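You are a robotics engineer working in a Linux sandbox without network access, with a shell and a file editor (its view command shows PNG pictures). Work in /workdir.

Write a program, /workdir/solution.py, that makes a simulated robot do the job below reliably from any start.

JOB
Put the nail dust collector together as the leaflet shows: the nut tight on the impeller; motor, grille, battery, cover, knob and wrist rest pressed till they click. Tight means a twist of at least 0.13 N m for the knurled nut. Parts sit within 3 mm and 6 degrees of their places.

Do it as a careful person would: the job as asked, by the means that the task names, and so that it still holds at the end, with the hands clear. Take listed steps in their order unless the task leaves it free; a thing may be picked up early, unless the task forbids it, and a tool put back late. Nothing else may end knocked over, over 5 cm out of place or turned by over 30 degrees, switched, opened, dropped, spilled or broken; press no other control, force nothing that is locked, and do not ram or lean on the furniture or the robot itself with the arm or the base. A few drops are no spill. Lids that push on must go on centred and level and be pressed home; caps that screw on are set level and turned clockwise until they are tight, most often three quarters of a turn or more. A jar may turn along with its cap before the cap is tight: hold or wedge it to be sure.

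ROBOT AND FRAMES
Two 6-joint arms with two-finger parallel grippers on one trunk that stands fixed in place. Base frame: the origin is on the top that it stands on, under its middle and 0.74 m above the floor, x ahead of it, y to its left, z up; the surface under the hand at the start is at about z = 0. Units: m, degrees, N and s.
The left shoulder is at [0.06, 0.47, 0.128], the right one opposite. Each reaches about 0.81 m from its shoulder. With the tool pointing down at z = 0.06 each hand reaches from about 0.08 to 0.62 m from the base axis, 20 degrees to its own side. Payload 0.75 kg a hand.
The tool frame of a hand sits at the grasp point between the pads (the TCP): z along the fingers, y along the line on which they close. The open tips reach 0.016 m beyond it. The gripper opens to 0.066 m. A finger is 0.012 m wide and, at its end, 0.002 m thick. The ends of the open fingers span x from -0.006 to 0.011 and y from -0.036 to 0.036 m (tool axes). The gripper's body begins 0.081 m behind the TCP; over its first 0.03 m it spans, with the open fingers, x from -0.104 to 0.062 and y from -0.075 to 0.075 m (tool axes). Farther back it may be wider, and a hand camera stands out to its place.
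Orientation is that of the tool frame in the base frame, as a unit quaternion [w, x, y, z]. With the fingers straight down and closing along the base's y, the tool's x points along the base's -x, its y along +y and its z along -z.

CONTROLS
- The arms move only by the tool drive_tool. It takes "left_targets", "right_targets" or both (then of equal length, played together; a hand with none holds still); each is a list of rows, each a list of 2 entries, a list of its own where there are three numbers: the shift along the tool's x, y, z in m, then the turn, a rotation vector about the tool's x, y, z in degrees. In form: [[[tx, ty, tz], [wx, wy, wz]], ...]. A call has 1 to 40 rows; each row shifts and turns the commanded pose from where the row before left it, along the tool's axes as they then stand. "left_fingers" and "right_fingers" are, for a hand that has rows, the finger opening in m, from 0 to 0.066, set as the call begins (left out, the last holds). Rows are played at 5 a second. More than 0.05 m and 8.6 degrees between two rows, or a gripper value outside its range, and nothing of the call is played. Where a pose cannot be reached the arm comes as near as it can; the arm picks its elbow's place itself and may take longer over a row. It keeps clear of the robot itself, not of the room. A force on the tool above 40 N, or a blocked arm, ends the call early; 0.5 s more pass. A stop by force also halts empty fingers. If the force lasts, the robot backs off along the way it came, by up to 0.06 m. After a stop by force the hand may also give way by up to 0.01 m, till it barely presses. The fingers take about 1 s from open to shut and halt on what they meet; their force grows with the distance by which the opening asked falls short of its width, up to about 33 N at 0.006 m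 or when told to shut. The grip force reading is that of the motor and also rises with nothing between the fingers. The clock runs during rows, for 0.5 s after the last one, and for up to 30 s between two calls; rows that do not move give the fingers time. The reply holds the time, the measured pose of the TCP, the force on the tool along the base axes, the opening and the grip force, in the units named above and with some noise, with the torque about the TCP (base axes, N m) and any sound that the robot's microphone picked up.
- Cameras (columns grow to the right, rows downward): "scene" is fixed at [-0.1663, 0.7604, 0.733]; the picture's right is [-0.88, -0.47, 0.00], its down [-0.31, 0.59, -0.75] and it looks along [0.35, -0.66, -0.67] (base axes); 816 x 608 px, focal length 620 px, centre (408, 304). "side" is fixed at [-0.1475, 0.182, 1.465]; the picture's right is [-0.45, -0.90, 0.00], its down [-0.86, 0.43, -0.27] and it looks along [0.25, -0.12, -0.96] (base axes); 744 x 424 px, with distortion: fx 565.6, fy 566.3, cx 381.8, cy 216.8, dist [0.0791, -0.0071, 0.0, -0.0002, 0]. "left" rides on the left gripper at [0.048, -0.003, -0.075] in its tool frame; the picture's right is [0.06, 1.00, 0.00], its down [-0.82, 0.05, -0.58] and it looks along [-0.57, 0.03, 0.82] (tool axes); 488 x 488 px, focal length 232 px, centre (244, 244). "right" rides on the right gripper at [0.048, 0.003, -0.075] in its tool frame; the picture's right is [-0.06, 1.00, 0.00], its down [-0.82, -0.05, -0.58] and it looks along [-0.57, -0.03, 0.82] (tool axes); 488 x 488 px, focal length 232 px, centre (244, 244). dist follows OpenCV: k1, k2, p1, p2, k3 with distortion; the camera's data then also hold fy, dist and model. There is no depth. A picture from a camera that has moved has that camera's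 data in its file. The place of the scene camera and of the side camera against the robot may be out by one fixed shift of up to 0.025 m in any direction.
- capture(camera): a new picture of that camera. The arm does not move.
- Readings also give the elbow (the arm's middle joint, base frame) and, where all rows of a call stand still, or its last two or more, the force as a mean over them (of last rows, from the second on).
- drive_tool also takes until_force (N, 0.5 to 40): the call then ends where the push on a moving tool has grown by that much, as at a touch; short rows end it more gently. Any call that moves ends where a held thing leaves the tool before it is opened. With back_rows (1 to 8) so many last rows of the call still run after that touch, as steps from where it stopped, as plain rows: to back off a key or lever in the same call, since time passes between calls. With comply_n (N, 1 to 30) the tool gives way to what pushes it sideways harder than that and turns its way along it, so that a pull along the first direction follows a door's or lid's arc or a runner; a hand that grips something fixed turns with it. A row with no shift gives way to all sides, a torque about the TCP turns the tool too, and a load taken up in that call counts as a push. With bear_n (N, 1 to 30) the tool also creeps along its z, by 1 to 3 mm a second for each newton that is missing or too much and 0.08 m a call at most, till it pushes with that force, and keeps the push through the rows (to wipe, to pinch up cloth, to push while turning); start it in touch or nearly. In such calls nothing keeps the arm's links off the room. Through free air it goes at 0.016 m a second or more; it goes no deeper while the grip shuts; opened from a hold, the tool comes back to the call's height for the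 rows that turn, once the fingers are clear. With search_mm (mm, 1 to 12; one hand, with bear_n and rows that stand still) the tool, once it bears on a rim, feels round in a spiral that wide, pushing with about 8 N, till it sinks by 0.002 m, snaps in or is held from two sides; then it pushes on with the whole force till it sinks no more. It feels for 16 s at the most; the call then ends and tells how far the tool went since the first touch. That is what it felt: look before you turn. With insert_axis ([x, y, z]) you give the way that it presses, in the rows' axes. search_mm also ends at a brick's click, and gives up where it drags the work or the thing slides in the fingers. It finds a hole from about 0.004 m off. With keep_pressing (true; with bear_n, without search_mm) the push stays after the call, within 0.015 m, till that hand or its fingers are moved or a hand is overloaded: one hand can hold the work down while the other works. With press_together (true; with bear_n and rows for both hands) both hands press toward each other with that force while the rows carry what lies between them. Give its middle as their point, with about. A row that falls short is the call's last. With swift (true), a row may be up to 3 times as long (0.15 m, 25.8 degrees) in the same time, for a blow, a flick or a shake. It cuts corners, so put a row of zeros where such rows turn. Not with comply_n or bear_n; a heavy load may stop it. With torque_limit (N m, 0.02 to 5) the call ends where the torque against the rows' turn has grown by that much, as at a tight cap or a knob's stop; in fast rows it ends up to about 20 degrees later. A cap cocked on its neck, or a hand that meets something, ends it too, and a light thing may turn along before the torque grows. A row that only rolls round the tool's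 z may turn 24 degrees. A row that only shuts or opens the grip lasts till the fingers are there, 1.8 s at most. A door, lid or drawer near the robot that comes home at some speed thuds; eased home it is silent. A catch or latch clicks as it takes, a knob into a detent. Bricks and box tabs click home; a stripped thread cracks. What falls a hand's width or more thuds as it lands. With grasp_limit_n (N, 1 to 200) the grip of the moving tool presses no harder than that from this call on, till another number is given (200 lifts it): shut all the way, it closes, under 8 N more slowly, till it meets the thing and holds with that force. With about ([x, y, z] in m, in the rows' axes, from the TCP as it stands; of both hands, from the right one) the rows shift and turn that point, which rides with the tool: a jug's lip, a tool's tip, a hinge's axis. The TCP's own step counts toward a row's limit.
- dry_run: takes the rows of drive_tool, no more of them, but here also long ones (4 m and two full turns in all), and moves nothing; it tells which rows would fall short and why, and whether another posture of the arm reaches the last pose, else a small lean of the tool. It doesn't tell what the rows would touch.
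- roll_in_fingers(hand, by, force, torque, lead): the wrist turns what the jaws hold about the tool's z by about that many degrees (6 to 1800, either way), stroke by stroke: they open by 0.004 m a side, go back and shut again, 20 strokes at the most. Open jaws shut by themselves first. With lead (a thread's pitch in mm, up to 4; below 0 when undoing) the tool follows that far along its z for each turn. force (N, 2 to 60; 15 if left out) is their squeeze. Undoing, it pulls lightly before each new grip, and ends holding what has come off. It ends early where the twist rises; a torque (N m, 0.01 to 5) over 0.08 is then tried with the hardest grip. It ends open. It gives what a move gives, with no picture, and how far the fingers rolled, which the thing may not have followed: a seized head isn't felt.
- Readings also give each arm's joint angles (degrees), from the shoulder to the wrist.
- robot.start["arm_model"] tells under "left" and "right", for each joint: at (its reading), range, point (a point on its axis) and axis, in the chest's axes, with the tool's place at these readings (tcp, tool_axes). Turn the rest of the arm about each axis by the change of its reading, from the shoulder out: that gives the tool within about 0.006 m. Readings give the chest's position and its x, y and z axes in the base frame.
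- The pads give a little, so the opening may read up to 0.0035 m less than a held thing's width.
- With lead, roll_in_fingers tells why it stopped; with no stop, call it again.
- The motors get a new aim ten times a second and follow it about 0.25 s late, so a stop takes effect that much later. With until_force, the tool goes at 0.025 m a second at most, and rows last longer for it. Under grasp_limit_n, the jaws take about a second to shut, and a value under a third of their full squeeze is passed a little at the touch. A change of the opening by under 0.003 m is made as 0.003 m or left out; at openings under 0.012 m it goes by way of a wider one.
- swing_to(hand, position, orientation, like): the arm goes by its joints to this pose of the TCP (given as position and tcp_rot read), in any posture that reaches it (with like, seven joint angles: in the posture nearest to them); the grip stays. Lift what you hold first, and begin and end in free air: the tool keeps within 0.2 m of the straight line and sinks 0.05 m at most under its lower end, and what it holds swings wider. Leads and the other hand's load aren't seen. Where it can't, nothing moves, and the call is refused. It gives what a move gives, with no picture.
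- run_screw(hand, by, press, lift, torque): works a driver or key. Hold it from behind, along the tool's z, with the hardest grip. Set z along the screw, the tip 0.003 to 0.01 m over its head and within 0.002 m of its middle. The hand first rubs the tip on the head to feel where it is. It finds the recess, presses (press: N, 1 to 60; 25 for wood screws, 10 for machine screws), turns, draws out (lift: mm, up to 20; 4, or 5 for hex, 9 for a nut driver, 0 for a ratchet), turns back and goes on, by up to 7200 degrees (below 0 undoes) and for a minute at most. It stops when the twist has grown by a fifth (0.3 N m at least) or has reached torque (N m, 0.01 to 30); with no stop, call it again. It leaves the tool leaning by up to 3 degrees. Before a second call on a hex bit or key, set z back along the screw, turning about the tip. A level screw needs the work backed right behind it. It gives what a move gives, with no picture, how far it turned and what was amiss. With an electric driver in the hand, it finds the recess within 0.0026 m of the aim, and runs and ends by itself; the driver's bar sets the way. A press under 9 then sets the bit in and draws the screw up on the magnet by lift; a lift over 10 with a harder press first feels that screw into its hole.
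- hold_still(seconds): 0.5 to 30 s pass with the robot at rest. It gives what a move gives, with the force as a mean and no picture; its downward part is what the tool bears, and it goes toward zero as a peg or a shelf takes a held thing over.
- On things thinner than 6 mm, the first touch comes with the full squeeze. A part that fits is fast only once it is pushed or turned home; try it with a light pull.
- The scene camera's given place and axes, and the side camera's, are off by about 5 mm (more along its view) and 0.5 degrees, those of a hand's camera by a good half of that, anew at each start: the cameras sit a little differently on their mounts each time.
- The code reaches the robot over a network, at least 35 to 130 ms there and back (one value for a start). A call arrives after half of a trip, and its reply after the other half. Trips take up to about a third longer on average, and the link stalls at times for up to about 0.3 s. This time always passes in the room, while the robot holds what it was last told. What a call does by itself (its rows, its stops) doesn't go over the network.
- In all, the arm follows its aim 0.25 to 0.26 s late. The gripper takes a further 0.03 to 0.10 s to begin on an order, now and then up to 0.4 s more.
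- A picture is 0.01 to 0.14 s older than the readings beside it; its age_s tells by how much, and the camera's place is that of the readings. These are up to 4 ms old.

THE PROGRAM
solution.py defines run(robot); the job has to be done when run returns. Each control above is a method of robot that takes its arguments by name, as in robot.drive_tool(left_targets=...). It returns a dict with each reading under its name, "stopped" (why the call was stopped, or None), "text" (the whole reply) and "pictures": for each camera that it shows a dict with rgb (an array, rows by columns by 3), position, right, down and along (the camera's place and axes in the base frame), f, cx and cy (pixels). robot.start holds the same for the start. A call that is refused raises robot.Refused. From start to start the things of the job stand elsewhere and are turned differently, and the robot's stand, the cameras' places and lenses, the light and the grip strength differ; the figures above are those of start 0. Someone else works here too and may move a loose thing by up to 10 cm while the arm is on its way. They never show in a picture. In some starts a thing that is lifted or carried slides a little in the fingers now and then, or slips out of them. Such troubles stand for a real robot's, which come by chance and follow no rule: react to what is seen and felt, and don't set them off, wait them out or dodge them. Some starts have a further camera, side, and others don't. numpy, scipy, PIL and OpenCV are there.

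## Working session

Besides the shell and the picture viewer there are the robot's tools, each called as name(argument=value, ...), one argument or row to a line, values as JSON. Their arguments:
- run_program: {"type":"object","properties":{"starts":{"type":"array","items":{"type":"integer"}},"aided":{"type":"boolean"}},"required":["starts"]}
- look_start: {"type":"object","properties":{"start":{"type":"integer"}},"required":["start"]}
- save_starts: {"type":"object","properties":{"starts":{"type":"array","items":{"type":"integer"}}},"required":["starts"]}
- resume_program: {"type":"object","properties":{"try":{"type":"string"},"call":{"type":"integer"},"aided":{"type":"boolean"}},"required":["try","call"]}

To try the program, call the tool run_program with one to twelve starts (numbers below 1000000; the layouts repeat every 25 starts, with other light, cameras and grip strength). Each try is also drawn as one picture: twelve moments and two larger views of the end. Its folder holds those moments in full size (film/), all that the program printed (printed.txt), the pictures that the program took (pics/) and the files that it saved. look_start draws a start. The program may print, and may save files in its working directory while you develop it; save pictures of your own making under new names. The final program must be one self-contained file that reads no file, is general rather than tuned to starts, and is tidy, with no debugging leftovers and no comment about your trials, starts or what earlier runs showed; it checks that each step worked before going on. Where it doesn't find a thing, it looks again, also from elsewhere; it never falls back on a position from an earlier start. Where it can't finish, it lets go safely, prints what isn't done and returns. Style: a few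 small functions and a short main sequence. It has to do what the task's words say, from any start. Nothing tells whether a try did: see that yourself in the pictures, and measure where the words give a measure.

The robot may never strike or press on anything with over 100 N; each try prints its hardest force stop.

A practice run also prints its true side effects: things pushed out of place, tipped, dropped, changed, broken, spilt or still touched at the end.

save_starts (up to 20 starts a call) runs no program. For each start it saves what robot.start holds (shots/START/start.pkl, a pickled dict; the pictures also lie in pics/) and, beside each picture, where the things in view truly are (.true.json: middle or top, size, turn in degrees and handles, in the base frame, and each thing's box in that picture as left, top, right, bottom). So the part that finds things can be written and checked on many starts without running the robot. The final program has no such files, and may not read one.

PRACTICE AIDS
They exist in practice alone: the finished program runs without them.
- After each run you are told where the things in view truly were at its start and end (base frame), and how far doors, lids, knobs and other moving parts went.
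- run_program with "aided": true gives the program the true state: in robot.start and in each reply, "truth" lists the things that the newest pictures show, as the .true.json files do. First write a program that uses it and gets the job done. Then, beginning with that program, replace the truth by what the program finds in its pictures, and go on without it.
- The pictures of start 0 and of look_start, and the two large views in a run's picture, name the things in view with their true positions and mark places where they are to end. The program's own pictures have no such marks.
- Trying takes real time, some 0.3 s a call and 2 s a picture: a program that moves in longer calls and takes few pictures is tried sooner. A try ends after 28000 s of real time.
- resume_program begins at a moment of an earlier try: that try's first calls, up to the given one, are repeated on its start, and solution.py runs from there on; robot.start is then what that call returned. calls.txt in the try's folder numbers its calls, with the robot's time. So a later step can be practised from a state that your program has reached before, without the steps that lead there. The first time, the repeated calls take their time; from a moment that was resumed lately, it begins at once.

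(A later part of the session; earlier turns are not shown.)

run_program(
  starts=[10,12,15,16,17,18,19,20],
  aided=true,
)

```text
start 10: the program ran to its end; ended at 1220 s after 548 calls; force stops 0; side effects: none; picture: runs/024_start10/film.png
truly, at the start (base frame, m): fan impeller middle [0.355, 0.171, 0.006], turned 178.0 degrees; pleated filter middle [0.136, 0.132, 0.013], turned 65.0 degrees; fan motor middle [0.073, -0.164, 0.015], turned -52.0 degrees; knurled nut middle [0.558, -0.38, 0.005], turned 134.0 degrees; intake grille middle [0.285, 0.315, 0.009], turned -88.0 degrees; battery pack middle [0.36, -0.404, 0.021], turned -54.0 degrees; battery cover middle [0.26, -0.463, 0.008], turned -122.0 degrees; fan knob middle [0.461, -0.093, 0.008], turned 60.0 degrees; wrist rest middle [0.449, -0.343, 0.013], turned -80.0 degrees; dust collector housing middle [0.31, -0.1, 0.041], turned -90.0 degrees; dust collector leaflet middle [0.638, -0.085, 0.133], turned -90.0 degrees
truly, at the end (base frame, m): fan impeller middle [0.288, -0.071, 0.03], turned 164.0 degrees; pleated filter middle [0.288, -0.072, 0.061], turned 91.0 degrees; fan motor middle [0.288, -0.071, 0.026], turned -1.0 degrees; intake grille middle [0.288, -0.071, 0.072], turned -89.0 degrees; battery pack middle [0.307, -0.172, 0.062], turned -89.0 degrees; battery cover middle [0.307, -0.172, 0.078], turned -89.0 degrees; fan knob middle [0.24, -0.173, 0.078], turned 76.0 degrees; wrist rest middle [0.509, -0.152, 0.013], turned -91.0 degrees; dust collector housing middle [0.308, -0.101, 0.041], turned -89.0 degrees

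motor r 7.6 via 139; Trouble with the motor: it slipped out of the fingers.

SEARCH; 
motor r 9.3 via 246; Trouble with the motor: it has been moved.

motor r 11.3 via 267; 
motor r 7.2 via 306; 
motor r 4.5  338; tap [-0.3 -0.3 -5.6]; in [-0.  0.1 -0.2]; p 18;  snap; 
impeller l 1.8  412; tap [-0.4 0.9 -6.7]; in [-0.4 0.1 -0.7]; seen [0. -0.2 -1.8] 1 0.65;  ; 
nut r 2.3  511; gauge [0.6 0.9 -2. ]; tap [-0.1 -0.4 -3.8]; 4; 2; 0; -1; -1; -1; -2; -2; -2; -1; -1; -0; -1; 0; 0; 0; 1; 1; 1; 1; 0; -0; -1; -1; -1 STALL; tighten [0.12 -0.02 0.06 0.04 -0.01 0.08 0.05 0.11 0.06 0.12 0.15 0.15 0.16 0.17 0.18 0.18 0.26 0.24] 0.12 22.4; p 18;  popsnap; 
filter l 1.6  851; tap [0.4 -0.4 -5.2]; in [0.2 -0.4 -0.4]; seen [0.1 -0.6 -0.4] 2 0.68;  ; 
grille l 1.7  919; tap [-0.9 0.1 -1.2]; in [-0.8 -0.  3.5]; SHOVE [0.7 -0.2 -0.3] True; p 18; snap ; 
battery r 0.2  971; tap [-0.8 -0.3 -5.6]; in [0. -0.1 3.7]; p 18;  snap; 
cover r 0.3  1024; tap [1.6 -0.3 -5. ]; in [-0.5 0.8 3.8]; SHOVE [-0.2 0.8 2.2] True; p 18;  snap; 
knob r 0.5  1080; tap [0.1 0.1 -7.2]; in [0.5 0.4 0.4]; p 18;  snap; 
rest r 0.6  1140; Trouble with the rest: it slipped out of the fingers.

SEARCH; Not done: rest (no hand can get at it).

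calls 548 time 1220 cpu 149 MB 374

start 12: the program ran to its end; ended at 1055 s after 483 calls; force stops 0; side effects: none; picture: runs/024_start12/film.png
truly, at the start (base frame, m): fan impeller middle [0.429, 0.233, 0.006], turned -92.0 degrees; pleated filter middle [0.265, 0.263, 0.013], turned 159.0 degrees; fan motor middle [0.495, -0.284, 0.015], turned 162.0 degrees; knurled nut middle [0.21, -0.311, 0.005], turned 161.0 degrees; intake grille middle [0.284, 0.447, 0.009], turned 18.0 degrees; battery pack middle [0.421, -0.212, 0.021], turned 122.0 degrees; battery cover middle [0.409, -0.312, 0.008], turned -147.0 degrees; fan knob middle [0.173, -0.367, 0.008], turned 62.0 degrees; wrist rest middle [0.123, -0.172, 0.013], turned -99.0 degrees; dust collector housing middle [0.31, 0.0, 0.041], turned -90.0 degrees; dust collector leaflet middle [0.62, 0.023, 0.133], turned -91.0 degrees
truly, at the end (base frame, m): fan impeller middle [0.288, 0.029, 0.03], turned 43.0 degrees; pleated filter middle [0.287, 0.028, 0.061], turned 91.0 degrees; fan motor middle [0.288, 0.028, 0.026], turned -1.0 degrees; knurled nut middle [0.288, 0.028, 0.041], turned 159.0 degrees; intake grille middle [0.288, 0.028, 0.072], turned 1.0 degrees; battery pack middle [0.308, -0.072, 0.061], turned 91.0 degrees; battery cover middle [0.307, -0.072, 0.078], turned -89.0 degrees; fan knob middle [0.24, -0.074, 0.078], turned 76.0 degrees; wrist rest middle [0.379, 0.0, 0.083], turned -89.0 degrees

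motor r 8.3 via 150; 
motor r 4.9  186; tap [0.3 0.5 -4. ]; in [0.1 0.8 0.4]; p 18;  snap; 
impeller l 0.2  236; tap [-0.5 1. -7.4]; in [-0. -0.2 -1.5]; seen [0.1 -0.3 -1.3] 0 0.75;  ; 
nut r 2.7  305; gauge [0.5 0.7 -1.8]; tap [-0.2 -0.6 -3.4]; 5; -1; -1; -3; -1; -1; -1; -1; -0; -1; 0; 0; -1; 0; -0; -1; -1; -0; -0; -1; 0; -1; -1; 2; -0 STALL; tighten [0.16 0.1  0.16 0.12 0.08 -0.01 0.06 0.05 0.16 0.18 0.18 0.19 0.24 -0.02 0.19 0.25 0.24 0.25] 0.1 22.3; p 18;  popsnap; 
filter l 0.1  653; tap [-0.4 1.2 -4.6]; in [-0.4 0.8 -0.6]; seen [-0.1 -0.4 -1.4] 1 0.75;  ; 
grille l 0.1  721; tap [0.5 -0.7 0.1]; in [0.8 -1.7 4.9]; SHOVE [0.6 -1.5 5. ] False; tap [-0.7 0.5 -3.7]; in [-0.5 -0.1 1. ]; p 18; p 27; snap ; 
battery r 0.2  822; tap [-1.1 -0.5 -6.4]; in [-0.1 -0.3 6.3]; p 18;  snap; 
cover r 0.7  888; tap [-0.2 -0.4 -6.3]; in [0.4 0.3 0.7]; p 18;  snap; 
knob r 1.0  939; tap [-0.1 -0.4 -7.3]; in [-0.2 -0.1 1.2]; p 18;  snap; 
rest r 1.6  984; tap [-0.5 0.2 -5.5]; in [0.1 1.1 1.4]; p 18; p 27;  snap; 
calls 483 time 1055 cpu 81 MB 377

start 15: the program ran to its end; ended at 1046 s after 476 calls; force stops 1, the hardest at 40 N; side effects: none; picture: runs/024_start15/film.png
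truly, at the start (base frame, m): fan impeller middle [0.439, 0.107, 0.006], turned -115.0 degrees; pleated filter middle [0.157, 0.141, 0.013], turned 105.0 degrees; fan motor middle [0.058, -0.169, 0.015], turned 153.0 degrees; knurled nut middle [0.463, -0.112, 0.005], turned -174.0 degrees; intake grille middle [0.459, 0.307, 0.009], turned -170.0 degrees; battery pack middle [0.187, -0.348, 0.021], turned 41.0 degrees; battery cover middle [0.427, -0.323, 0.008], turned -43.0 degrees; fan knob middle [0.338, -0.304, 0.008], turned -1.0 degrees; wrist rest middle [0.257, -0.471, 0.013], turned -20.0 degrees; dust collector housing middle [0.31, -0.1, 0.041], turned -90.0 degrees; dust collector leaflet middle [0.627, -0.142, 0.133], turned -90.0 degrees
truly, at the end (base frame, m): fan impeller middle [0.287, -0.07, 0.03], turned 128.0 degrees; pleated filter middle [0.287, -0.07, 0.061], turned 90.0 degrees; fan motor middle [0.287, -0.07, 0.026], turned -1.0 degrees; knurled nut middle [0.287, -0.07, 0.041], turned -162.0 degrees; intake grille middle [0.287, -0.07, 0.072], turned -180.0 degrees; battery pack middle [0.306, -0.171, 0.061], turned -90.0 degrees; battery cover middle [0.306, -0.171, 0.078], turned -90.0 degrees; fan knob middle [0.239, -0.172, 0.078], turned 30.0 degrees; wrist rest middle [0.378, -0.1, 0.083], turned 91.0 degrees; dust collector housing middle [0.307, -0.1, 0.041], turned -90.0 degrees

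motor r 7.4 via 142; 
motor r 4.5  178; tap [-0.1 -0.2 -6.2]; in [0.1 -0. -0.3]; p 18;  snap; 
impeller l 1.9  240; tap [-0.1 0.2 -6.9]; in [-0.2 -0.3 -1. ]; seen [-0.2 0.3 -1.5] 1 0.74;  ; 
nut r 2.3  289; gauge [0.3 0.5 -1.1]; tap [-0. -0.5 -4. ]; 4; -1; -1; -1; -1; -1; -1; -0; -0; -0; -0; -0; -0; -0; -0; -0; -0; -1; -1; -1; -1; -1; 0; -0; -1; 0 STALL; tighten [0.18 0.19 0.11 0.25 0.21 0.  0.19 0.26 0.22 0.28] 0.12 22.5; p 18;  popsnap; 
filter l 1.7  634; tap [0.2 0.6 -5.5]; in [-0.7 0.6 -1.1]; seen [-0.3 0.7 -1.4] 1 0.74;  ; 
grille l 1.7  715; tap [-0.2 -2.4 -1.7]; in [0.1 -4.  2.3]; SHOVE [0. -3.1 1.8] False; tap [0.1 0.1 -4.9]; in [0. -0.3 -0.2]; p 18; p 27; p 35; snap ; 
battery r 2.9  837; tap [-0.7 -0. -7.1]; in [0.2 0.5 4.5]; p 18;  snap; 
cover r 0.2  896; tap [-0.7 -0.5 -3.9]; in [-0.3 -0.4 1.3]; p 18;  snap; 
knob r 0.0  943; tap [0. -0.3 -6.2]; in [0.2 0.4 0.7]; p 18;  snap; 
rest r 0.2  990; tap [0.2 -1. -4.1]; in [0.5 -0.8 -0.1]; p 18; p 27;  snap; 
calls 476 time 1046 cpu 75 MB 371

start 16: the program ran to its end; ended at 1157 s after 529 calls; force stops 0; side effects: none; picture: runs/024_start16/film.png
truly, at the start (base frame, m): fan impeller middle [0.385, 0.309, 0.006], turned -94.0 degrees; pleated filter middle [0.207, 0.285, 0.013], turned 95.0 degrees; fan motor middle [0.123, 0.014, 0.015], turned 179.0 degrees; knurled nut middle [0.187, -0.086, 0.005], turned 118.0 degrees; intake grille middle [0.38, 0.501, 0.009], turned 62.0 degrees; battery pack middle [0.354, -0.28, 0.021], turned -73.0 degrees; battery cover middle [0.287, -0.168, 0.008], turned -150.0 degrees; fan knob middle [0.389, -0.145, 0.008], turned 106.0 degrees; wrist rest middle [0.473, -0.096, 0.013], turned 87.0 degrees; dust collector housing middle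 [0.31, 0.05, 0.041], turned -90.0 degrees; dust collector leaflet middle [0.623, 0.05, 0.133], turned -86.0 degrees
truly, at the end (base frame, m): fan impeller middle [0.29, 0.08, 0.03], turned -137.0 degrees; pleated filter middle [0.29, 0.08, 0.061], turned 90.0 degrees; fan motor middle [0.29, 0.08, 0.026], turned 178.0 degrees; knurled nut middle [0.29, 0.08, 0.041], turned -112.0 degrees; intake grille middle [0.29, 0.08, 0.072], turned 0.0 degrees; battery pack middle [0.308, -0.021, 0.061], turned -90.0 degrees; battery cover middle [0.308, -0.021, 0.078], turned 90.0 degrees; fan knob middle [0.241, -0.021, 0.078], turned 137.0 degrees; wrist rest middle [0.381, 0.05, 0.083], turned 90.0 degrees

motor l 9.7 via 147; 
motor l 4.4  199; tap [-0.2 0.7 -5.6]; in [-0.1 0.5 0.3]; p 18; snap ; 
impeller l 0.3  252; tap [-0.2 1. -7. ]; in [0.6 0.6 -1.4]; seen [0.5 -0.3 -1.5] 0 0.78;  ; 
nut r 2.2 via 307; 
nut l 2.2  346; Trouble with the nut: it has been moved.

nut r 4.2 via 379; 
nut l 2.1  421; gauge [0.4 -0.8 -1.7]; tap [-0.1 0.4 -4.1]; 5; 2; 1; 0; -1; -2; -2 POP; p 18; p 27; p 35; -5; -3; -2; -1; -1; 0; 1; 1; 1; 1; 1; 1; 1; 0; -0; 0; -0; -0 STALL; tighten [0.16 0.13 0.21 0.2 0.19 0.17 0.18 0.17 0.08 0.09 0.1 0.06 0.05 0.08 0.11 0.17 0.23 0.24 0.26] 0.08 22.2; p 18; popsnappopsnap ; 
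filter l 0.0  762; tap [-0.4 0.4 -6.5]; in [0.3 -0.1 -0.8]; seen [0.5 -0.4 -1.1] 1 0.79;  ; 
grille l 0.0  808; tap [-0.3 1.3 -2. ]; in [-0.6 0.1 0.7]; p 18; p 27; snap ; 
battery r 0.6  870; tap [-0.1 -0.4 -6.5]; in [0.9 0.1 4.1]; p 18;  snap; 
cover r 0.8  935; tap [-0.4 -0.4 -5.1]; in [0. 0.1 1. ]; p 18;  snap; 
knob r 0.0  999; tap [0.1 2.2 -1.7]; tap [-0.  1.7 0.8]; tap [0.7 2. -1.4]; tap [0.5 1.8 -3.5]; in [0.8 2. 5. ]; p 18;  snap; 
rest r 3.2  1094; tap [1.7 -0.4 -4.4]; in [2. 0.2 4.8]; p 18; p 27;  snap; 
calls 529 time 1157 cpu 96 MB 377

start 17: the program ran to its end; ended at 1300 s after 559 calls; force stops 0; side effects: none; picture: runs/024_start17/film.png
truly, at the start (base frame, m): fan impeller middle [0.418, 0.146, 0.006], turned 8.0 degrees; pleated filter middle [0.196, 0.122, 0.013], turned 111.0 degrees; fan motor middle [0.476, -0.102, 0.015], turned 160.0 degrees; knurled nut middle [0.215, -0.447, 0.005], turned -9.0 degrees; intake grille middle [0.253, 0.295, 0.009], turned 4.0 degrees; battery pack middle [0.56, -0.35, 0.021], turned 1.0 degrees; battery cover middle [0.161, -0.347, 0.008], turned 65.0 degrees; fan knob middle [0.262, -0.465, 0.008], turned 34.0 degrees; wrist rest middle [0.346, -0.31, 0.013], turned -149.0 degrees; dust collector housing middle [0.31, -0.1, 0.041], turned -90.0 degrees; dust collector leaflet middle [0.647, -0.047, 0.133], turned -91.0 degrees
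truly, at the end (base frame, m): fan impeller middle [0.281, -0.082, 0.03], turned -114.0 degrees; pleated filter middle [0.281, -0.083, 0.061], turned 96.0 degrees; fan motor middle [0.281, -0.082, 0.026], turned 4.0 degrees; knurled nut middle [0.281, -0.082, 0.04], turned -67.0 degrees; intake grille middle [0.281, -0.082, 0.072], turned 6.0 degrees; battery pack middle [0.309, -0.181, 0.061], turned -84.0 degrees; battery cover middle [0.161, -0.347, 0.008], turned 65.0 degrees; fan knob middle [0.262, -0.465, 0.008], turned 34.0 degrees; wrist rest middle [0.346, -0.31, 0.013], turned -149.0 degrees; dust collector housing middle [0.304, -0.11, 0.041], turned -84.0 degrees

motor r 8.2 via 136; 
motor r 4.4  177; tap [-0.4 -0.2 -5.9]; in [-0.5 -0.2 -0.3]; p 18;  snap; 
impeller l 1.8  223; tap [-0.3 1.1 -7.1]; in [0.1 0.4 -0.5]; seen [-0.1 0.1 -1.4] 1 0.69;  ; 
nut r 2.4  286; Trouble with the nut: the right arm was held up.

nut r 2.6  295; Trouble with the nut: the right arm was held up.

nut r 4.4  305; Trouble with the nut: the right arm was held up.

nut r 4.7  314; gauge [0.4 0.6 -1.4]; tap [-0.2 -0.4 -4. ]; p 18; p 27; p 35; 6 POP; 6; 6; 4; 3; 2; 1; -0; -1; -1; -0; -0; -0; -0; -0; -0; -0; -0; 0; 0; -0; -0; -0; -0; -1; -0; -0; -0; -0; -0; tighten [-0.04 -0.04 -0.01 0.01 0.03 -0.01 0.02 0.  0.  0.02 0.01 0.01 -0.01 0.01 0.03 0.04 0.05 0.01 0.03 0.05 0.03 0.08 0.05 0.06] 0.09 22.3; -1; -1; tighten [-0.03 -0.05 -0.04 -0.01 -0.01 0.  0.02 -0.01 0.02 0.  0.01 -0.02 -0.03 0.  0.01 0.02 -0.05 0.01 0.  0.  0.02 0.07 0.  0.06] 0.09 22.7; -1; -1; tighten [0.01 0.01 0.06 0.05 -0.01 0.02 -0.01 0.02 0.02 0.02 0.06 -0.02 -0.02 -0.02 -0.04 -0.02 -0.01 0.02 0.01 -0.06 0.02 -0.02 -0.04 -0.04] 0.1 22.3; -1; -2; Trouble with the nut: the fingers find no hold on it.
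seen [0.1 0.5 0.5] 1 0.72; -3; -3; -3; -3; -2; -2; -1; -1; -1; -0; 0; -0; 1 STALL; tighten [0.07 0.13 0.14 0.16 0.15 0.02 0.14 0.22 0.16 0.21 0.2 0.25] 0.11 22.7;  popsnappopsnap; 
filter l 1.7  1013; tap [-0.  0.1 -6.8]; in [-0. -0.3 -1.7]; seen [0.3 -0.7 -0.4] 2 0.73;  ; 
grille l 1.8  1085; tap [-0.3 -1.5 -2.5]; in [0.1 -3.6 1.8]; SHOVE [-0.6 0.6 1.5] True; p 18; p 27; snap ; 
battery r 0.6  1146; tap [-1.2 -0.5 -5.1]; in [-0.4 0.  4.4]; p 18;  snap; 
cover r 2.7  1186; Trouble with the cover: the right arm was held up.

cover r 5.0  1193; Trouble with the cover: the right arm was held up.

cover r 6.1  1205; Trouble with the cover: the right arm was held up.

cover r 7.0  1217; Trouble with the cover: the right arm was held up.

cover r 8.2  1229; Trouble with the cover: the right arm was held up.

cover r 8.9  1241; Trouble with the cover: the right arm was held up.

cover r 10.1  1253; Trouble with the cover: the right arm was held up.

cover r 10.9  1265; Trouble with the cover: the right arm was held up.

cover r 12.1  1277; Trouble with the cover: the right arm was held up.

cover r 12.9  1289; Trouble with the cover: the right arm was held up.
Not done: cover, knob, rest (all tries failed).

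calls 559 time 1300 cpu 80 MB 373

start 18: the program ran to its end; ended at 1006 s after 455 calls; force stops 0; side effects: none; picture: runs/024_start18/film.png
truly, at the start (base frame, m): fan impeller middle [0.43, 0.177, 0.006], turned -82.0 degrees; pleated filter middle [0.154, 0.177, 0.013], turned 160.0 degrees; fan motor middle [0.412, -0.127, 0.015], turned -129.0 degrees; knurled nut middle [-0.025, -0.246, 0.005], turned 165.0 degrees; intake grille middle [0.343, 0.36, 0.009], turned -115.0 degrees; battery pack middle [0.191, -0.253, 0.021], turned 174.0 degrees; battery cover middle [0.213, -0.429, 0.008], turned 149.0 degrees; fan knob middle [0.108, -0.116, 0.008], turned -56.0 degrees; wrist rest middle [0.387, -0.295, 0.013], turned -119.0 degrees; dust collector housing middle [0.26, -0.05, 0.041], turned -90.0 degrees; dust collector leaflet middle [0.591, -0.14, 0.133], turned -85.0 degrees
truly, at the end (base frame, m): fan impeller middle [0.238, -0.021, 0.03], turned -127.0 degrees; pleated filter middle [0.238, -0.021, 0.061], turned 91.0 degrees; fan motor middle [0.238, -0.021, 0.026], turned 1.0 degrees; knurled nut middle [0.238, -0.021, 0.041], turned 108.0 degrees; intake grille middle [0.238, -0.021, 0.072], turned -179.0 degrees; battery pack middle [0.258, -0.122, 0.061], turned 91.0 degrees; battery cover middle [0.258, -0.122, 0.078], turned 91.0 degrees; fan knob middle [0.191, -0.123, 0.078], turned -54.0 degrees; wrist rest middle [0.33, -0.05, 0.083], turned -89.0 degrees

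motor r 9.3 via 139; 
motor r 4.4  179; tap [0.1 -0.5 -5.7]; in [0.1 -0.5 0.2]; p 18;  snap; 
impeller l 0.4  243; tap [-0.3 0.9 -8. ]; in [0.3 -0. -0.7]; seen [-0.1 0.3 -1.5] 1 0.69;  ; 
nut r 2.3  304; gauge [0.4 1.2 -2.4]; tap [-0.2 -0.5 -3.8]; 5; 3; 1; -1; -1; -2; -2; -2; -2; -2; -1; -1; -1; -0; -0; 0; 0; 0; 1; 1; 1; 0; 0; -0; -0 STALL; tighten [0.14 0.11 0.1 0.09 0.05 0.03 0.05 0.05 0.09 0.15 0.12 0.2 0.16 0.2 0.26] 0.08 22.2;  ; 
filter l 0.5  678; tap [-0.1 1.2 -6. ]; in [0.4 1.1 -0.2]; seen [0.3 -0.7 -1.2] 0 0.76;  ; 
grille l 0.3  747; tap [-0.1 1.3 -2.8]; in [-0.3 0.2 1.2]; SHOVE [-0.5 0.6 1.3] True; p 18; p 27; snap ; 
battery r 0.3  818; tap [-1.1 -0.5 -5.6]; in [-0. -0.3 4.6]; p 18;  snap; 
cover r 1.3  870; tap [-0. -0.5 -5.3]; in [0.3 0.8 1.2]; p 18;  snap; 
knob r 0.1  911; tap [-1.1 -1. -2.2]; in [0.2 0.1 0.9]; p 18;  snap; 
rest r 0.2  953; tap [-1.  1.3 -6. ]; in [-0.3 2.1 0.9]; p 18; p 27;  snap; 
calls 455 time 1006 cpu 77 MB 372

start 19: the program ran to its end; ended at 1136 s after 512 calls; force stops 0; side effects: none; picture: runs/024_start19/film.png
truly, at the start (base frame, m): fan impeller middle [0.369, 0.17, 0.006], turned -64.0 degrees; pleated filter middle [0.196, 0.17, 0.013], turned 134.0 degrees; fan motor middle [0.299, -0.373, 0.015], turned 107.0 degrees; knurled nut middle [0.099, -0.334, 0.005], turned 25.0 degrees; intake grille middle [0.469, 0.39, 0.009], turned -53.0 degrees; battery pack middle [0.419, -0.304, 0.021], turned 128.0 degrees; battery cover middle [0.218, -0.416, 0.008], turned -79.0 degrees; fan knob middle [0.304, -0.256, 0.008], turned 12.0 degrees; wrist rest middle [0.458, -0.439, 0.013], turned 147.0 degrees; dust collector housing middle [0.31, -0.1, 0.041], turned -90.0 degrees; dust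 collector leaflet middle [0.625, -0.015, 0.133], turned -92.0 degrees
truly, at the end (base frame, m): fan impeller middle [0.29, -0.071, 0.03], turned -148.0 degrees; pleated filter middle [0.289, -0.07, 0.061], turned 90.0 degrees; fan motor middle [0.289, -0.07, 0.026], turned 0.0 degrees; knurled nut middle [0.289, -0.07, 0.041], turned -19.0 degrees; intake grille middle [0.289, -0.07, 0.072], turned -90.0 degrees; battery pack middle [0.308, -0.171, 0.061], turned 90.0 degrees; battery cover middle [0.308, -0.171, 0.078], turned -90.0 degrees; fan knob middle [0.241, -0.172, 0.078], turned -17.0 degrees; wrist rest middle [0.381, -0.1, 0.083], turned -90.0 degrees; dust collector housing middle [0.31, -0.1, 0.041], turned -90.0 degrees

motor r 7.7 via 143; 
motor r 4.5  176; tap [-0.8 -0.7 -3.1]; in [-0.4 -0.2 2.8]; p 18;  snap; 
impeller l 1.8  240; tap [-0.5 1.1 -9.4]; in [-0.6 0.2 -1.3]; seen [-0.5 0.1 -1.6] 1 0.74;  ; 
nut r 3.3 via 307; 
nut r 2.3  342; gauge [0.5 0.9 -1.9]; tap [-0.2 -0.5 -3.8]; 5; 0; -1; -1; -1; -1; -1; -1; -1; -1; -1; -0; -0; 0; 0; 0; -0; 0; -0; -0; -0; -1; -0; -1; -0 STALL; tighten [0.08 0.07 0.09 0.16 0.16 0.17 0.16 0.24 0.18 0.11 0.21 0.22 0.27] 0.08 22.2;  ; 
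filter l 1.8  700; Trouble with the filter: it has been moved.

filter l 1.7  714; tap [0.4 1.2 -2.8]; in [0.8 0.2 0.5]; seen [0.5 -0.8 -0.6] 1 0.78;  ; 
grille l 1.7  786; tap [-0.7 0.8 -3.8]; in [-0.6 0.8 0.7]; p 18; p 27; snap ; 
battery r 0.2  870; tap [-0.4 -0.3 -5.1]; in [0.1 -0.1 2.3]; p 18; p 27; p 35; UNCLICKED [0.3 -0.  1.5] True; seen [-0.8 0.1 3. ] 0 0.94; poke [-1.6 -1.6 9.4];  snap; 
cover r 0.2  984; tap [-0.6 -0.5 -6.8]; in [0.1 0.5 1.1]; p 18;  snap; 
knob r 0.2  1047; tap [-0.1 -0.1 -7.9]; in [0.3 0. 2.1]; p 18;  snap; 
rest r 0.2  1092; tap [-0.2 0.5 -4.7]; in [0.4 1. 0.9]; p 18; p 27;  snap; 
calls 512 time 1136 cpu 84 MB 378

start 20: the program ran to its end; ended at 1126 s after 512 calls; force stops 0; side effects: none; picture: runs/024_start20/film.png
truly, at the start (base frame, m): fan impeller middle [0.32, 0.168, 0.006], turned -63.0 degrees; pleated filter middle [0.116, 0.245, 0.013], turned 8.0 degrees; fan motor middle [0.526, -0.29, 0.015], turned 137.0 degrees; knurled nut middle [0.096, -0.349, 0.005], turned 90.0 degrees; intake grille middle [0.5, 0.353, 0.009], turned 76.0 degrees; battery pack middle [0.421, -0.011, 0.021], turned -127.0 degrees; battery cover middle [0.419, -0.161, 0.008], turned 90.0 degrees; fan knob middle [0.019, -0.316, 0.008], turned -28.0 degrees; wrist rest middle [0.284, -0.319, 0.013], turned -81.0 degrees; dust collector housing middle [0.26, -0.05, 0.041], turned -90.0 degrees; dust collector leaflet middle [0.583, -0.027, 0.133], turned -89.0 degrees
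truly, at the end (base frame, m): fan impeller middle [0.238, -0.021, 0.03], turned -94.0 degrees; pleated filter middle [0.238, -0.022, 0.061], turned 91.0 degrees; fan motor middle [0.238, -0.022, 0.026], turned 89.0 degrees; knurled nut middle [0.238, -0.022, 0.041], turned 58.0 degrees; intake grille middle [0.238, -0.022, 0.072], turned 1.0 degrees; battery pack middle [0.258, -0.122, 0.061], turned 91.0 degrees; battery cover middle [0.257, -0.122, 0.078], turned 91.0 degrees; fan knob middle [0.19, -0.123, 0.078], turned -87.0 degrees; wrist rest middle [0.329, -0.05, 0.083], turned -89.0 degrees

motor r 10.1 via 141; 
motor r 10.4 via 198; Trouble with the motor: it has been moved.

motor r 8.9 via 223; Trouble with the motor: it lies askew in the fingers.

motor r 6.7 via 262; 
motor r 4.5  296; tap [-0.1 -0.1 -6.5]; in [-0.  0.2 -0.7]; p 18;  snap; 
impeller l 0.3  361; tap [-0.4 1. -6.9]; in [0.2 0.5 -1.6]; seen [0.4 0.2 -1.2] 1 0.66;  ; 
nut r 4.5 via 428; 
nut r 2.4  457; gauge [0.4 1.2 -2.3]; tap [-0.2 -0.5 -4. ]; 5; 1; -0; -0; -1; -1; -1; -1; -1; -1; -1; -1; -1; -1; -0; -0; -0; 0; 0; 0; 0; -0; -1; -1; -1 STALL; tighten [0.13 0.14 0.14 0.18 0.21 0.04 0.17 0.25 0.27 0.23] 0.09 22.4; p 18;  popsnap; 
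filter l 0.4  784; tap [-0.  0.5 -6.7]; in [0. -0. -1.5]; seen [0.2 -0.7 0.1] 2 0.7;  ; 
grille l 0.3  841; tap [-0.4 0.8 -3.6]; in [-0.2 0.6 1. ]; p 18; snap ; 
battery l 4.1 via 903; 
battery r 1.2  940; tap [-1.3 -0.4 -6.1]; in [-0.7 -0.2 3.6]; p 18;  snap; 
cover r 0.4  982; tap [0.1 -0.6 -8.2]; in [0.2 0.5 0.6]; p 18;  snap; 
knob r 0.1  1032; tap [-0.2 -0.3 -5.6]; in [0.3 0.3 1.1]; p 18;  snap; 
rest r 0.4  1080; tap [-0.4 0.4 -6. ]; in [-0.2 1.2 0.9]; p 18; p 27;  snap; 
calls 512 time 1126 cpu 111 MB 375
```

```bash
cd /workdir && cat src/d_see.py src/e_find.py
```

```text
# ---------------------------------------------------------------- seeing

FINGER = np.array([(16.9, 21.9, -28.5), (8.75, 0.07, 15.5), (-1.6, 0, 15.5), (-26.3, 6.9, -52.5)])
STEPS = np.r_[1:10, 10:40:2, 40:140:3]


def sample(image, pixels, blend=cv2.INTER_LINEAR):
    pixels = np.asarray(pixels, np.float32)
    return cv2.remap(image, pixels[..., 0], pixels[..., 1], blend)


class View:
    """A picture of a hand camera with the posture that it was taken in."""

    def __init__(self, arm, picture):
        self.arm, self.q, self.opening, self.rgb = arm, arm.q.copy(), arm.opening, picture["rgb"]
        self.focal, self.centre = picture["f"], np.array([picture["cx"], picture["cy"]]) - 0.5
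        self.free = self.mask()

    @property
    @lru_cache(2)
    def soft(self):
        return cv2.GaussianBlur(np.float32(self.rgb), (0, 0), 0.7)

    @property
    @lru_cache(2)
    def light(self):
        return cv2.GaussianBlur(np.float32((np.arange(256) / 255) ** 2.2)[self.rgb], (0, 0), 0.7)

    @property
    def tint(self):
        """Logs of red over green, of blue over green and of green."""
        return cv2.transform(np.log(self.soft + 6), np.float32([(1, -1, 0), (0, -1, 1), (0, 1, 0)]))

    @property
    def tool(self):
        return self.arm.forward(self.q + self.arm.offset)

    @property
    def camera(self):
        return self.tool @ self.arm.mount

    def project(self, points):
        """Pixels of points that are given in the camera's frame."""
        return points[..., :2] / np.maximum(points[..., 2:], 1) * self.focal + self.centre

    def mask(self):
        """1 where the picture is clear of its border and of the fingers."""
        free = np.zeros(self.rgb.shape[:2], np.uint8)
        free[3:-12, 3:-3] = 1
        for side in (1, -1):
            corners = (FINGER + Y * self.opening / 2) * (1, side, 1)
            back, top, tip, inner = self.project(apply(inv(self.arm.mount), corners))
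            knee = top + (back - top) * min(1, (15 + self.opening ** 2 / 60) / (back - top)[1])
            foot = tip + 2 * (inner - tip)
            corners = np.int32([knee, top, tip, foot, foot + (side * 600, 0), knee + (side * 600, 0)])
            cv2.fillPoly(free, [corners], 0)
            cv2.polylines(free, [corners], True, 0, 7)
        return free.astype(np.float32)

    def normals(self, samples):
        pixels = self.project(samples[:, :3])
        along = self.project(samples[:, :3] + 0.1 * samples[:, 3:]) - pixels
        along /= norm(along, axis=1, keepdims=True) + 1e-9
        return pixels, along[:, ::-1] * (1, -1)

    def profile(self, image, pixels, normals, steps, blend=cv2.INTER_LINEAR):
        """The change of colour across edges, at these steps along their normals."""
        spots = pixels[:, None] + normals[:, None] * steps[..., None]
        along = normals[:, None, ::-1] * (-1.5, 1.5)
        values = sum(sample(image, spots + k * along, blend) for k in (-1, 0, 1)) / 3
        return values[:, 2:] - values[:, :-2]

    def edges(self, samples, reach, faint):
        """For edge samples in the camera's frame: the edges found, their normals and weights."""
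        pixels, normals = self.normals(samples)
        steps = np.arange(-reach - 1, reach + 1.1, 0.5)
        change = norm(self.profile(self.soft, pixels, normals, steps[None]), axis=2) / np.sqrt(3)
        peaks = change[:, 1:-1] * (change[:, 1:-1] >= np.maximum(np.maximum(change[:, 2:], change[:, :-2]), faint))
        best = (np.sqrt(peaks) * np.exp(-1.4 * (steps[2:-2] / reach) ** 2)).argmax(1)
        strength, offset = peaks[np.arange(len(peaks)), best], steps[2:-2][best]
        for _ in range(2):
            slope = self.profile(self.light, pixels, normals, offset[:, None] + np.arange(-2, 3), cv2.INTER_CUBIC)
            a, b, c = (slope * slope[:, 1:2]).sum(2).T
            offset = offset + np.clip(0.5 * (a - c) / np.minimum(a - 2 * b + c, -1e-9), -0.7, 0.7)
        return pixels + normals * offset[:, None], normals, np.minimum(strength, 12) / 12

    def grain(self, blur):
        """A map of the direction of the edges, as the cosine and sine of twice its angle."""
        u, v = (cv2.Sobel(self.soft, cv2.CV_32F, *order, scale=1 / 8) for order in ((1, 0), (0, 1)))
        uu, vv, uv = (u * u).mean(2), (v * v).mean(2), (u * v).mean(2)
        weight = self.free / np.sqrt((uu + vv + 4) * (uu + vv + 60))
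        return cv2.GaussianBlur(np.dstack([(uu - vv) * weight, 2 * uv * weight]), (0, 0), blur)

    def visible(self, shape, place, others=()):
        """The edge samples of a shape that are not seen end-on and that neither it, the others nor the fingers hide."""
        camera = self.camera
        samples = shape.outline(apply(inv(place), camera[:3, 3]))
        samples = samples[sample(self.free, self.project(apply(inv(camera) @ place, samples[None, :, :3])))[0] > 0.9]
        if not len(samples):
            return samples
        points = apply(place, samples[:, :3])
        rays = camera[:3, 3] - points
        rays /= norm(rays, axis=1, keepdims=True)
        trail = points[:, None] + rays[:, None] * STEPS[:, None]
        seen = shape.distance(apply(inv(place), trail)).min(1) > -0.1
        seen &= np.abs((rays @ place[:3, :3] * samples[:, 3:]).sum(1)) < 0.92
        for other, other_place in others:
            if other.distance(apply(inv(other_place), trail[::8, ::4])).min() < 30:
                seen &= other.distance(apply(inv(other_place), trail[:, 3:])).min(1) > 1.2
        return samples[seen]


def refine(view, samples, frame, slack, x, reaches, faint=2.0):
    """Draws edge samples, given in a frame, onto the picture's edges by a twist x of that frame.

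    Gives the twist and the share of the samples that came to lie on an edge; less if the edges of one direction miss.
    """
    to_camera = inv(view.camera) @ frame
    for reach in reaches:
        found, normals, weight = view.edges(moved(to_camera @ twist(x), samples), reach, faint)
        noise = 0.3 + 0.15 * reach ** 1.3
        for _ in range(4):
            local = apply(twist(x), samples[:, :3])
            points = apply(to_camera, local)
            miss = ((view.project(points) - found) * normals).sum(1)
            depth = np.maximum(points[:, 2:], 1)
            pull = np.c_[normals, -(normals * points[:, :2]).sum(1) / depth[:, 0]] * view.focal / depth
            pull = pull @ to_camera[:3, :3]
            jacobian = np.c_[pull, np.cross(local - x[:3], pull)]
            weighted = jacobian.T * weight / (noise ** 2 + (2 * miss) ** 2)
            x = x - np.linalg.solve(weighted @ jacobian + np.diag(slack ** -2), weighted @ miss + x / slack ** 2)
    hits = np.sqrt(weight) * np.exp(-(miss / 0.9) ** 2)
    worst = np.linalg.eigvals(np.linalg.solve(normals.T @ normals + 0.01 * np.eye(2), normals.T * hits @ normals)).real.min()
    return x, min(hits.mean(), 2 * worst)


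def guesses(view, samples, frame, slack, count):
    """The few distinct twists within the slack that put most samples on edges."""
    to_camera = inv(view.camera) @ frame
    twists = np.random.default_rng(0).uniform(-2, 2, (2000, 6)) * slack
    turned = Rotation.from_rotvec(twists[:, 3:]).as_matrix() @ samples[:, :3].T
    pixels = view.project(apply(to_camera, turned.transpose(0, 2, 1) + twists[:, None, :3]))
    u, v = view.normals(moved(to_camera, samples))[1].T
    score = (sample(view.grain(1.5), pixels) * np.c_[u * u - v * v, 2 * u * v]).sum((1, 2))
    for _ in range(count):
        best = score.argmax()
        yield twists[best]
        score[norm(pixels - pixels[best], axis=2).mean(1) < 3] = -np.inf


def fit(view, shape, frame, slack, body=np.eye(4), others=(), enough=0.25):
    """Fits a shape that lies near frame @ body; the slack is along the frame's axes.

    Gives its pose and how well it matches, from 0 to 1; less if not enough of its edges show.
    """
    samples = moved(body, view.visible(shape, frame @ body, others))
    if len(samples) < 12:
        return frame @ body, 0.0
    starts = [np.zeros(6), *guesses(view, samples, frame, slack, 4)]
    x = max((refine(view, samples, frame, slack, x, (6, 4, 3, 2)) for x in starts), key=lambda r: r[1])[0]
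    samples = moved(body, view.visible(shape, frame @ twist(x) @ body, others))
    if len(samples) < 12:
        return frame @ body, 0.0
    x, match = refine(view, samples, frame, slack, x, (3, 2, 2))
    return frame @ twist(x) @ body, match * min(1, len(samples) / len(shape.edges) / enough)


def fit_mount(view):
    """Finds where the camera truly sits on the hand, from the open fingers in its picture."""
    half = np.vstack([line(*FINGER[:2], 20)[5:-1], line(*FINGER[1:3], 7)[2:-2], line(*FINGER[2:], 20)[1:-4]])
    half[:, 1] += view.opening / 2
    samples = moved(inv(view.arm.mount), np.r_[half, half * (1, -1, 1, 1, -1, 1)])
    x, match = refine(view, samples, view.camera, spread(3, 0.3), np.zeros(6), (22, 16, 10, 6, 4, 3, 2), faint=6)
    return view.arm.mount @ inv(twist(x)), match


# ---------------------------------------------------------------- finding

CELL = 2.0
TABLE = ((260, 0), (440, 680))
Found = namedtuple("Found", "place match sure")


def trust(view):
    """How much each pixel tells about the table: most when it is near and straight below."""
    camera, (rows, columns) = np.float32(view.camera), view.free.shape
    u = np.float32((np.arange(columns) - view.centre[0]) / view.focal)
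    v = np.float32((np.arange(rows) - view.centre[1]) / view.focal)[:, None]
    steep = np.maximum(-(u * camera[2, 0] + v * camera[2, 1] + camera[2, 2]) / np.sqrt(1 + u * u + v * v) - 0.4, 0)
    return view.free * (steep * 300 / camera[2, 3]) ** 2


def from_above(view, image, z, area):
    """The image laid onto a level plane; rows run along x and columns along y."""
    (x, y), (a, b) = area
    to_camera = inv(view.camera) @ at(x - a, y - b, z)
    lens = np.c_[np.eye(3)[:, :2] * view.focal, (*view.centre, 1)]
    warp = lens @ (to_camera[:3, [1, 0, 3]] * (CELL, CELL, 1))
    return cv2.warpPerspective(image, warp, (int(2 * b / CELL), int(2 * a / CELL)),
                               flags=cv2.WARP_INVERSE_MAP | cv2.INTER_LINEAR)


def table_hue(views):
    """The table's colour in these pictures of one camera: the commonest there."""
    hues = np.vstack([view.tint[trust(view) > 0.05][::7, :2] for view in views])
    hue = np.percentile(hues, 35, axis=0)
    for _ in range(10):
        hue = hues[norm(hues - hue, axis=1) < 0.06].mean(0)
    return hue


def likeness(view, colour):
    """From 0 to 1, how well each pixel fits the colour."""
    tint = view.tint
    some = tint[::4, ::4][view.free[::4, ::4] > 0]
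    table = norm(some[:, :2] - view.arm.hue, axis=1) < 0.06
    zero = (*view.arm.hue, np.median(some[table if table.sum() > 20 else ..., 2]))
    result = 1
    for channel, origin, (low, high), blur in zip(cv2.split(tint), zero, colour, (0.08, 0.08, 0.8)):
        channel = channel - np.float32(origin)
        result = result * np.clip(0.5 + np.minimum(channel - low, high - channel) / blur, 0, 1)
    return result


def stencils(thing, lie, yaw):
    """The thing's plan and a ring round it, each with a sum of 1."""
    half = int(thing.shape.radius / CELL) + 12
    steps = np.arange(-half, half + 1) * CELL
    points = np.dstack(np.meshgrid(steps, steps, np.mean(lie.levels), indexing="ij"))
    points = apply(inv(at(yaw=yaw) @ lie.poses[0]), points)
    outer = np.min([distance(solid, points) for solid in thing.shape.solids], 0)
    plan = np.all([outer < 0] + [distance(blank, points) > 0 for blank in thing.shape.blanks], 0)
    ring = (outer > 1.5) & (outer < 10)
    return np.float32(plan / plan.sum()), np.float32(ring / ring.sum())


def candidates(views, thing, lie, area, others, height=0):
    """Places in the area where the thing's colour fills its plan, the best first, with their scores."""
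    seen = weight = 0
    for view in views:
        image = np.dstack([likeness(view, thing.colour), trust(view)])
        low, high = (from_above(view, image, height + z, area) for z in lie.levels)
        like, trusted = cv2.split(np.minimum(low, high))
        seen, weight = seen + like * trusted, weight + trusted
    maps = np.dstack([seen, weight]) / (weight[..., None] + 0.01)
    yaws = np.arange(0, max(lie.period, 1), 10)
    score = []
    for yaw in yaws:
        plan, ring = (cv2.filter2D(maps, -1, stencil, borderType=cv2.BORDER_CONSTANT)
                      for stencil in stencils(thing, lie, yaw))
        score.append(plan[..., 0] / (plan[..., 1] * 0.7 + 0.3) - (ring[..., 0] + 0.02) / (ring[..., 1] + 0.02))
    score = np.array(score)
    points = np.dstack([*np.indices(weight.shape), 0 * weight]) * CELL + np.r_[np.subtract(*area), height + 7]
    for shape, place in others:
        score[:, shape.distance(apply(inv(place), points)) < 6] = 0
    while score.max() > 0.12:
        k, *cell = np.unravel_index(score.argmax(), score.shape)
        spot = points[*cell]
        yield at(*spot[:2], height, yaws[k]), score[k, *cell]
        alike = np.abs((yaws - yaws[k] + lie.period / 2) % max(lie.period, 1) - lie.period / 2) < 35
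        score[alike[:, None, None] & (norm(points - spot, axis=2) < 10 + thing.shape.radius / 2)] = 0


def best_views(views, shape, place, others):
    """The two views that show most of the shape from near and from above."""
    def worth(view):
        ray = view.camera[:3, 3] - place[:3, 3]
        return len(view.visible(shape, place, others)) * (ray[2] / norm(ray)) ** 2 / norm(ray)
    return sorted(sorted(views, key=lambda view: norm(view.camera[:2, 3] - place[:2, 3]))[:10], key=worth)[:-3:-1]


def fit_lie(view, thing, lie, frame, slack, others):
    """Fits the thing in each pose of this lie; gives the usual one unless another is clearly better."""
    fits = [fit(view, thing.shape, frame, slack, body, others) for body in lie.poses]
    return max(fits, key=lambda found: found[1] + 0.07 * (found is fits[0]))


def locate(views, thing, area, others, heights=(0,)):
    """Finds the thing, lying at one of these heights, by its colour and then by its edges."""
    best = Found(None, 0.0, 0.0)
    for lie, height in itertools.product(thing.lies, heights):
        slack = spread((4, 4, 4), (5, 5, 5)) if height else spread((4, 4, 2), (0.5, 0.5, 5))
        for frame, score in itertools.islice(candidates(views, thing, lie, area, others, height), 2 if height else 6):
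            if score * 0.8 <= best.sure:
                break
            for view in best_views(views, thing.shape, frame @ lie.poses[0], others):
                place, match = fit_lie(view, thing, lie, frame, slack, others)
                best = max(best, Found(place, match, score * match ** 2), key=lambda found: found.sure)
                if not 0.25 < match < 0.7:
                    break
    return best
```

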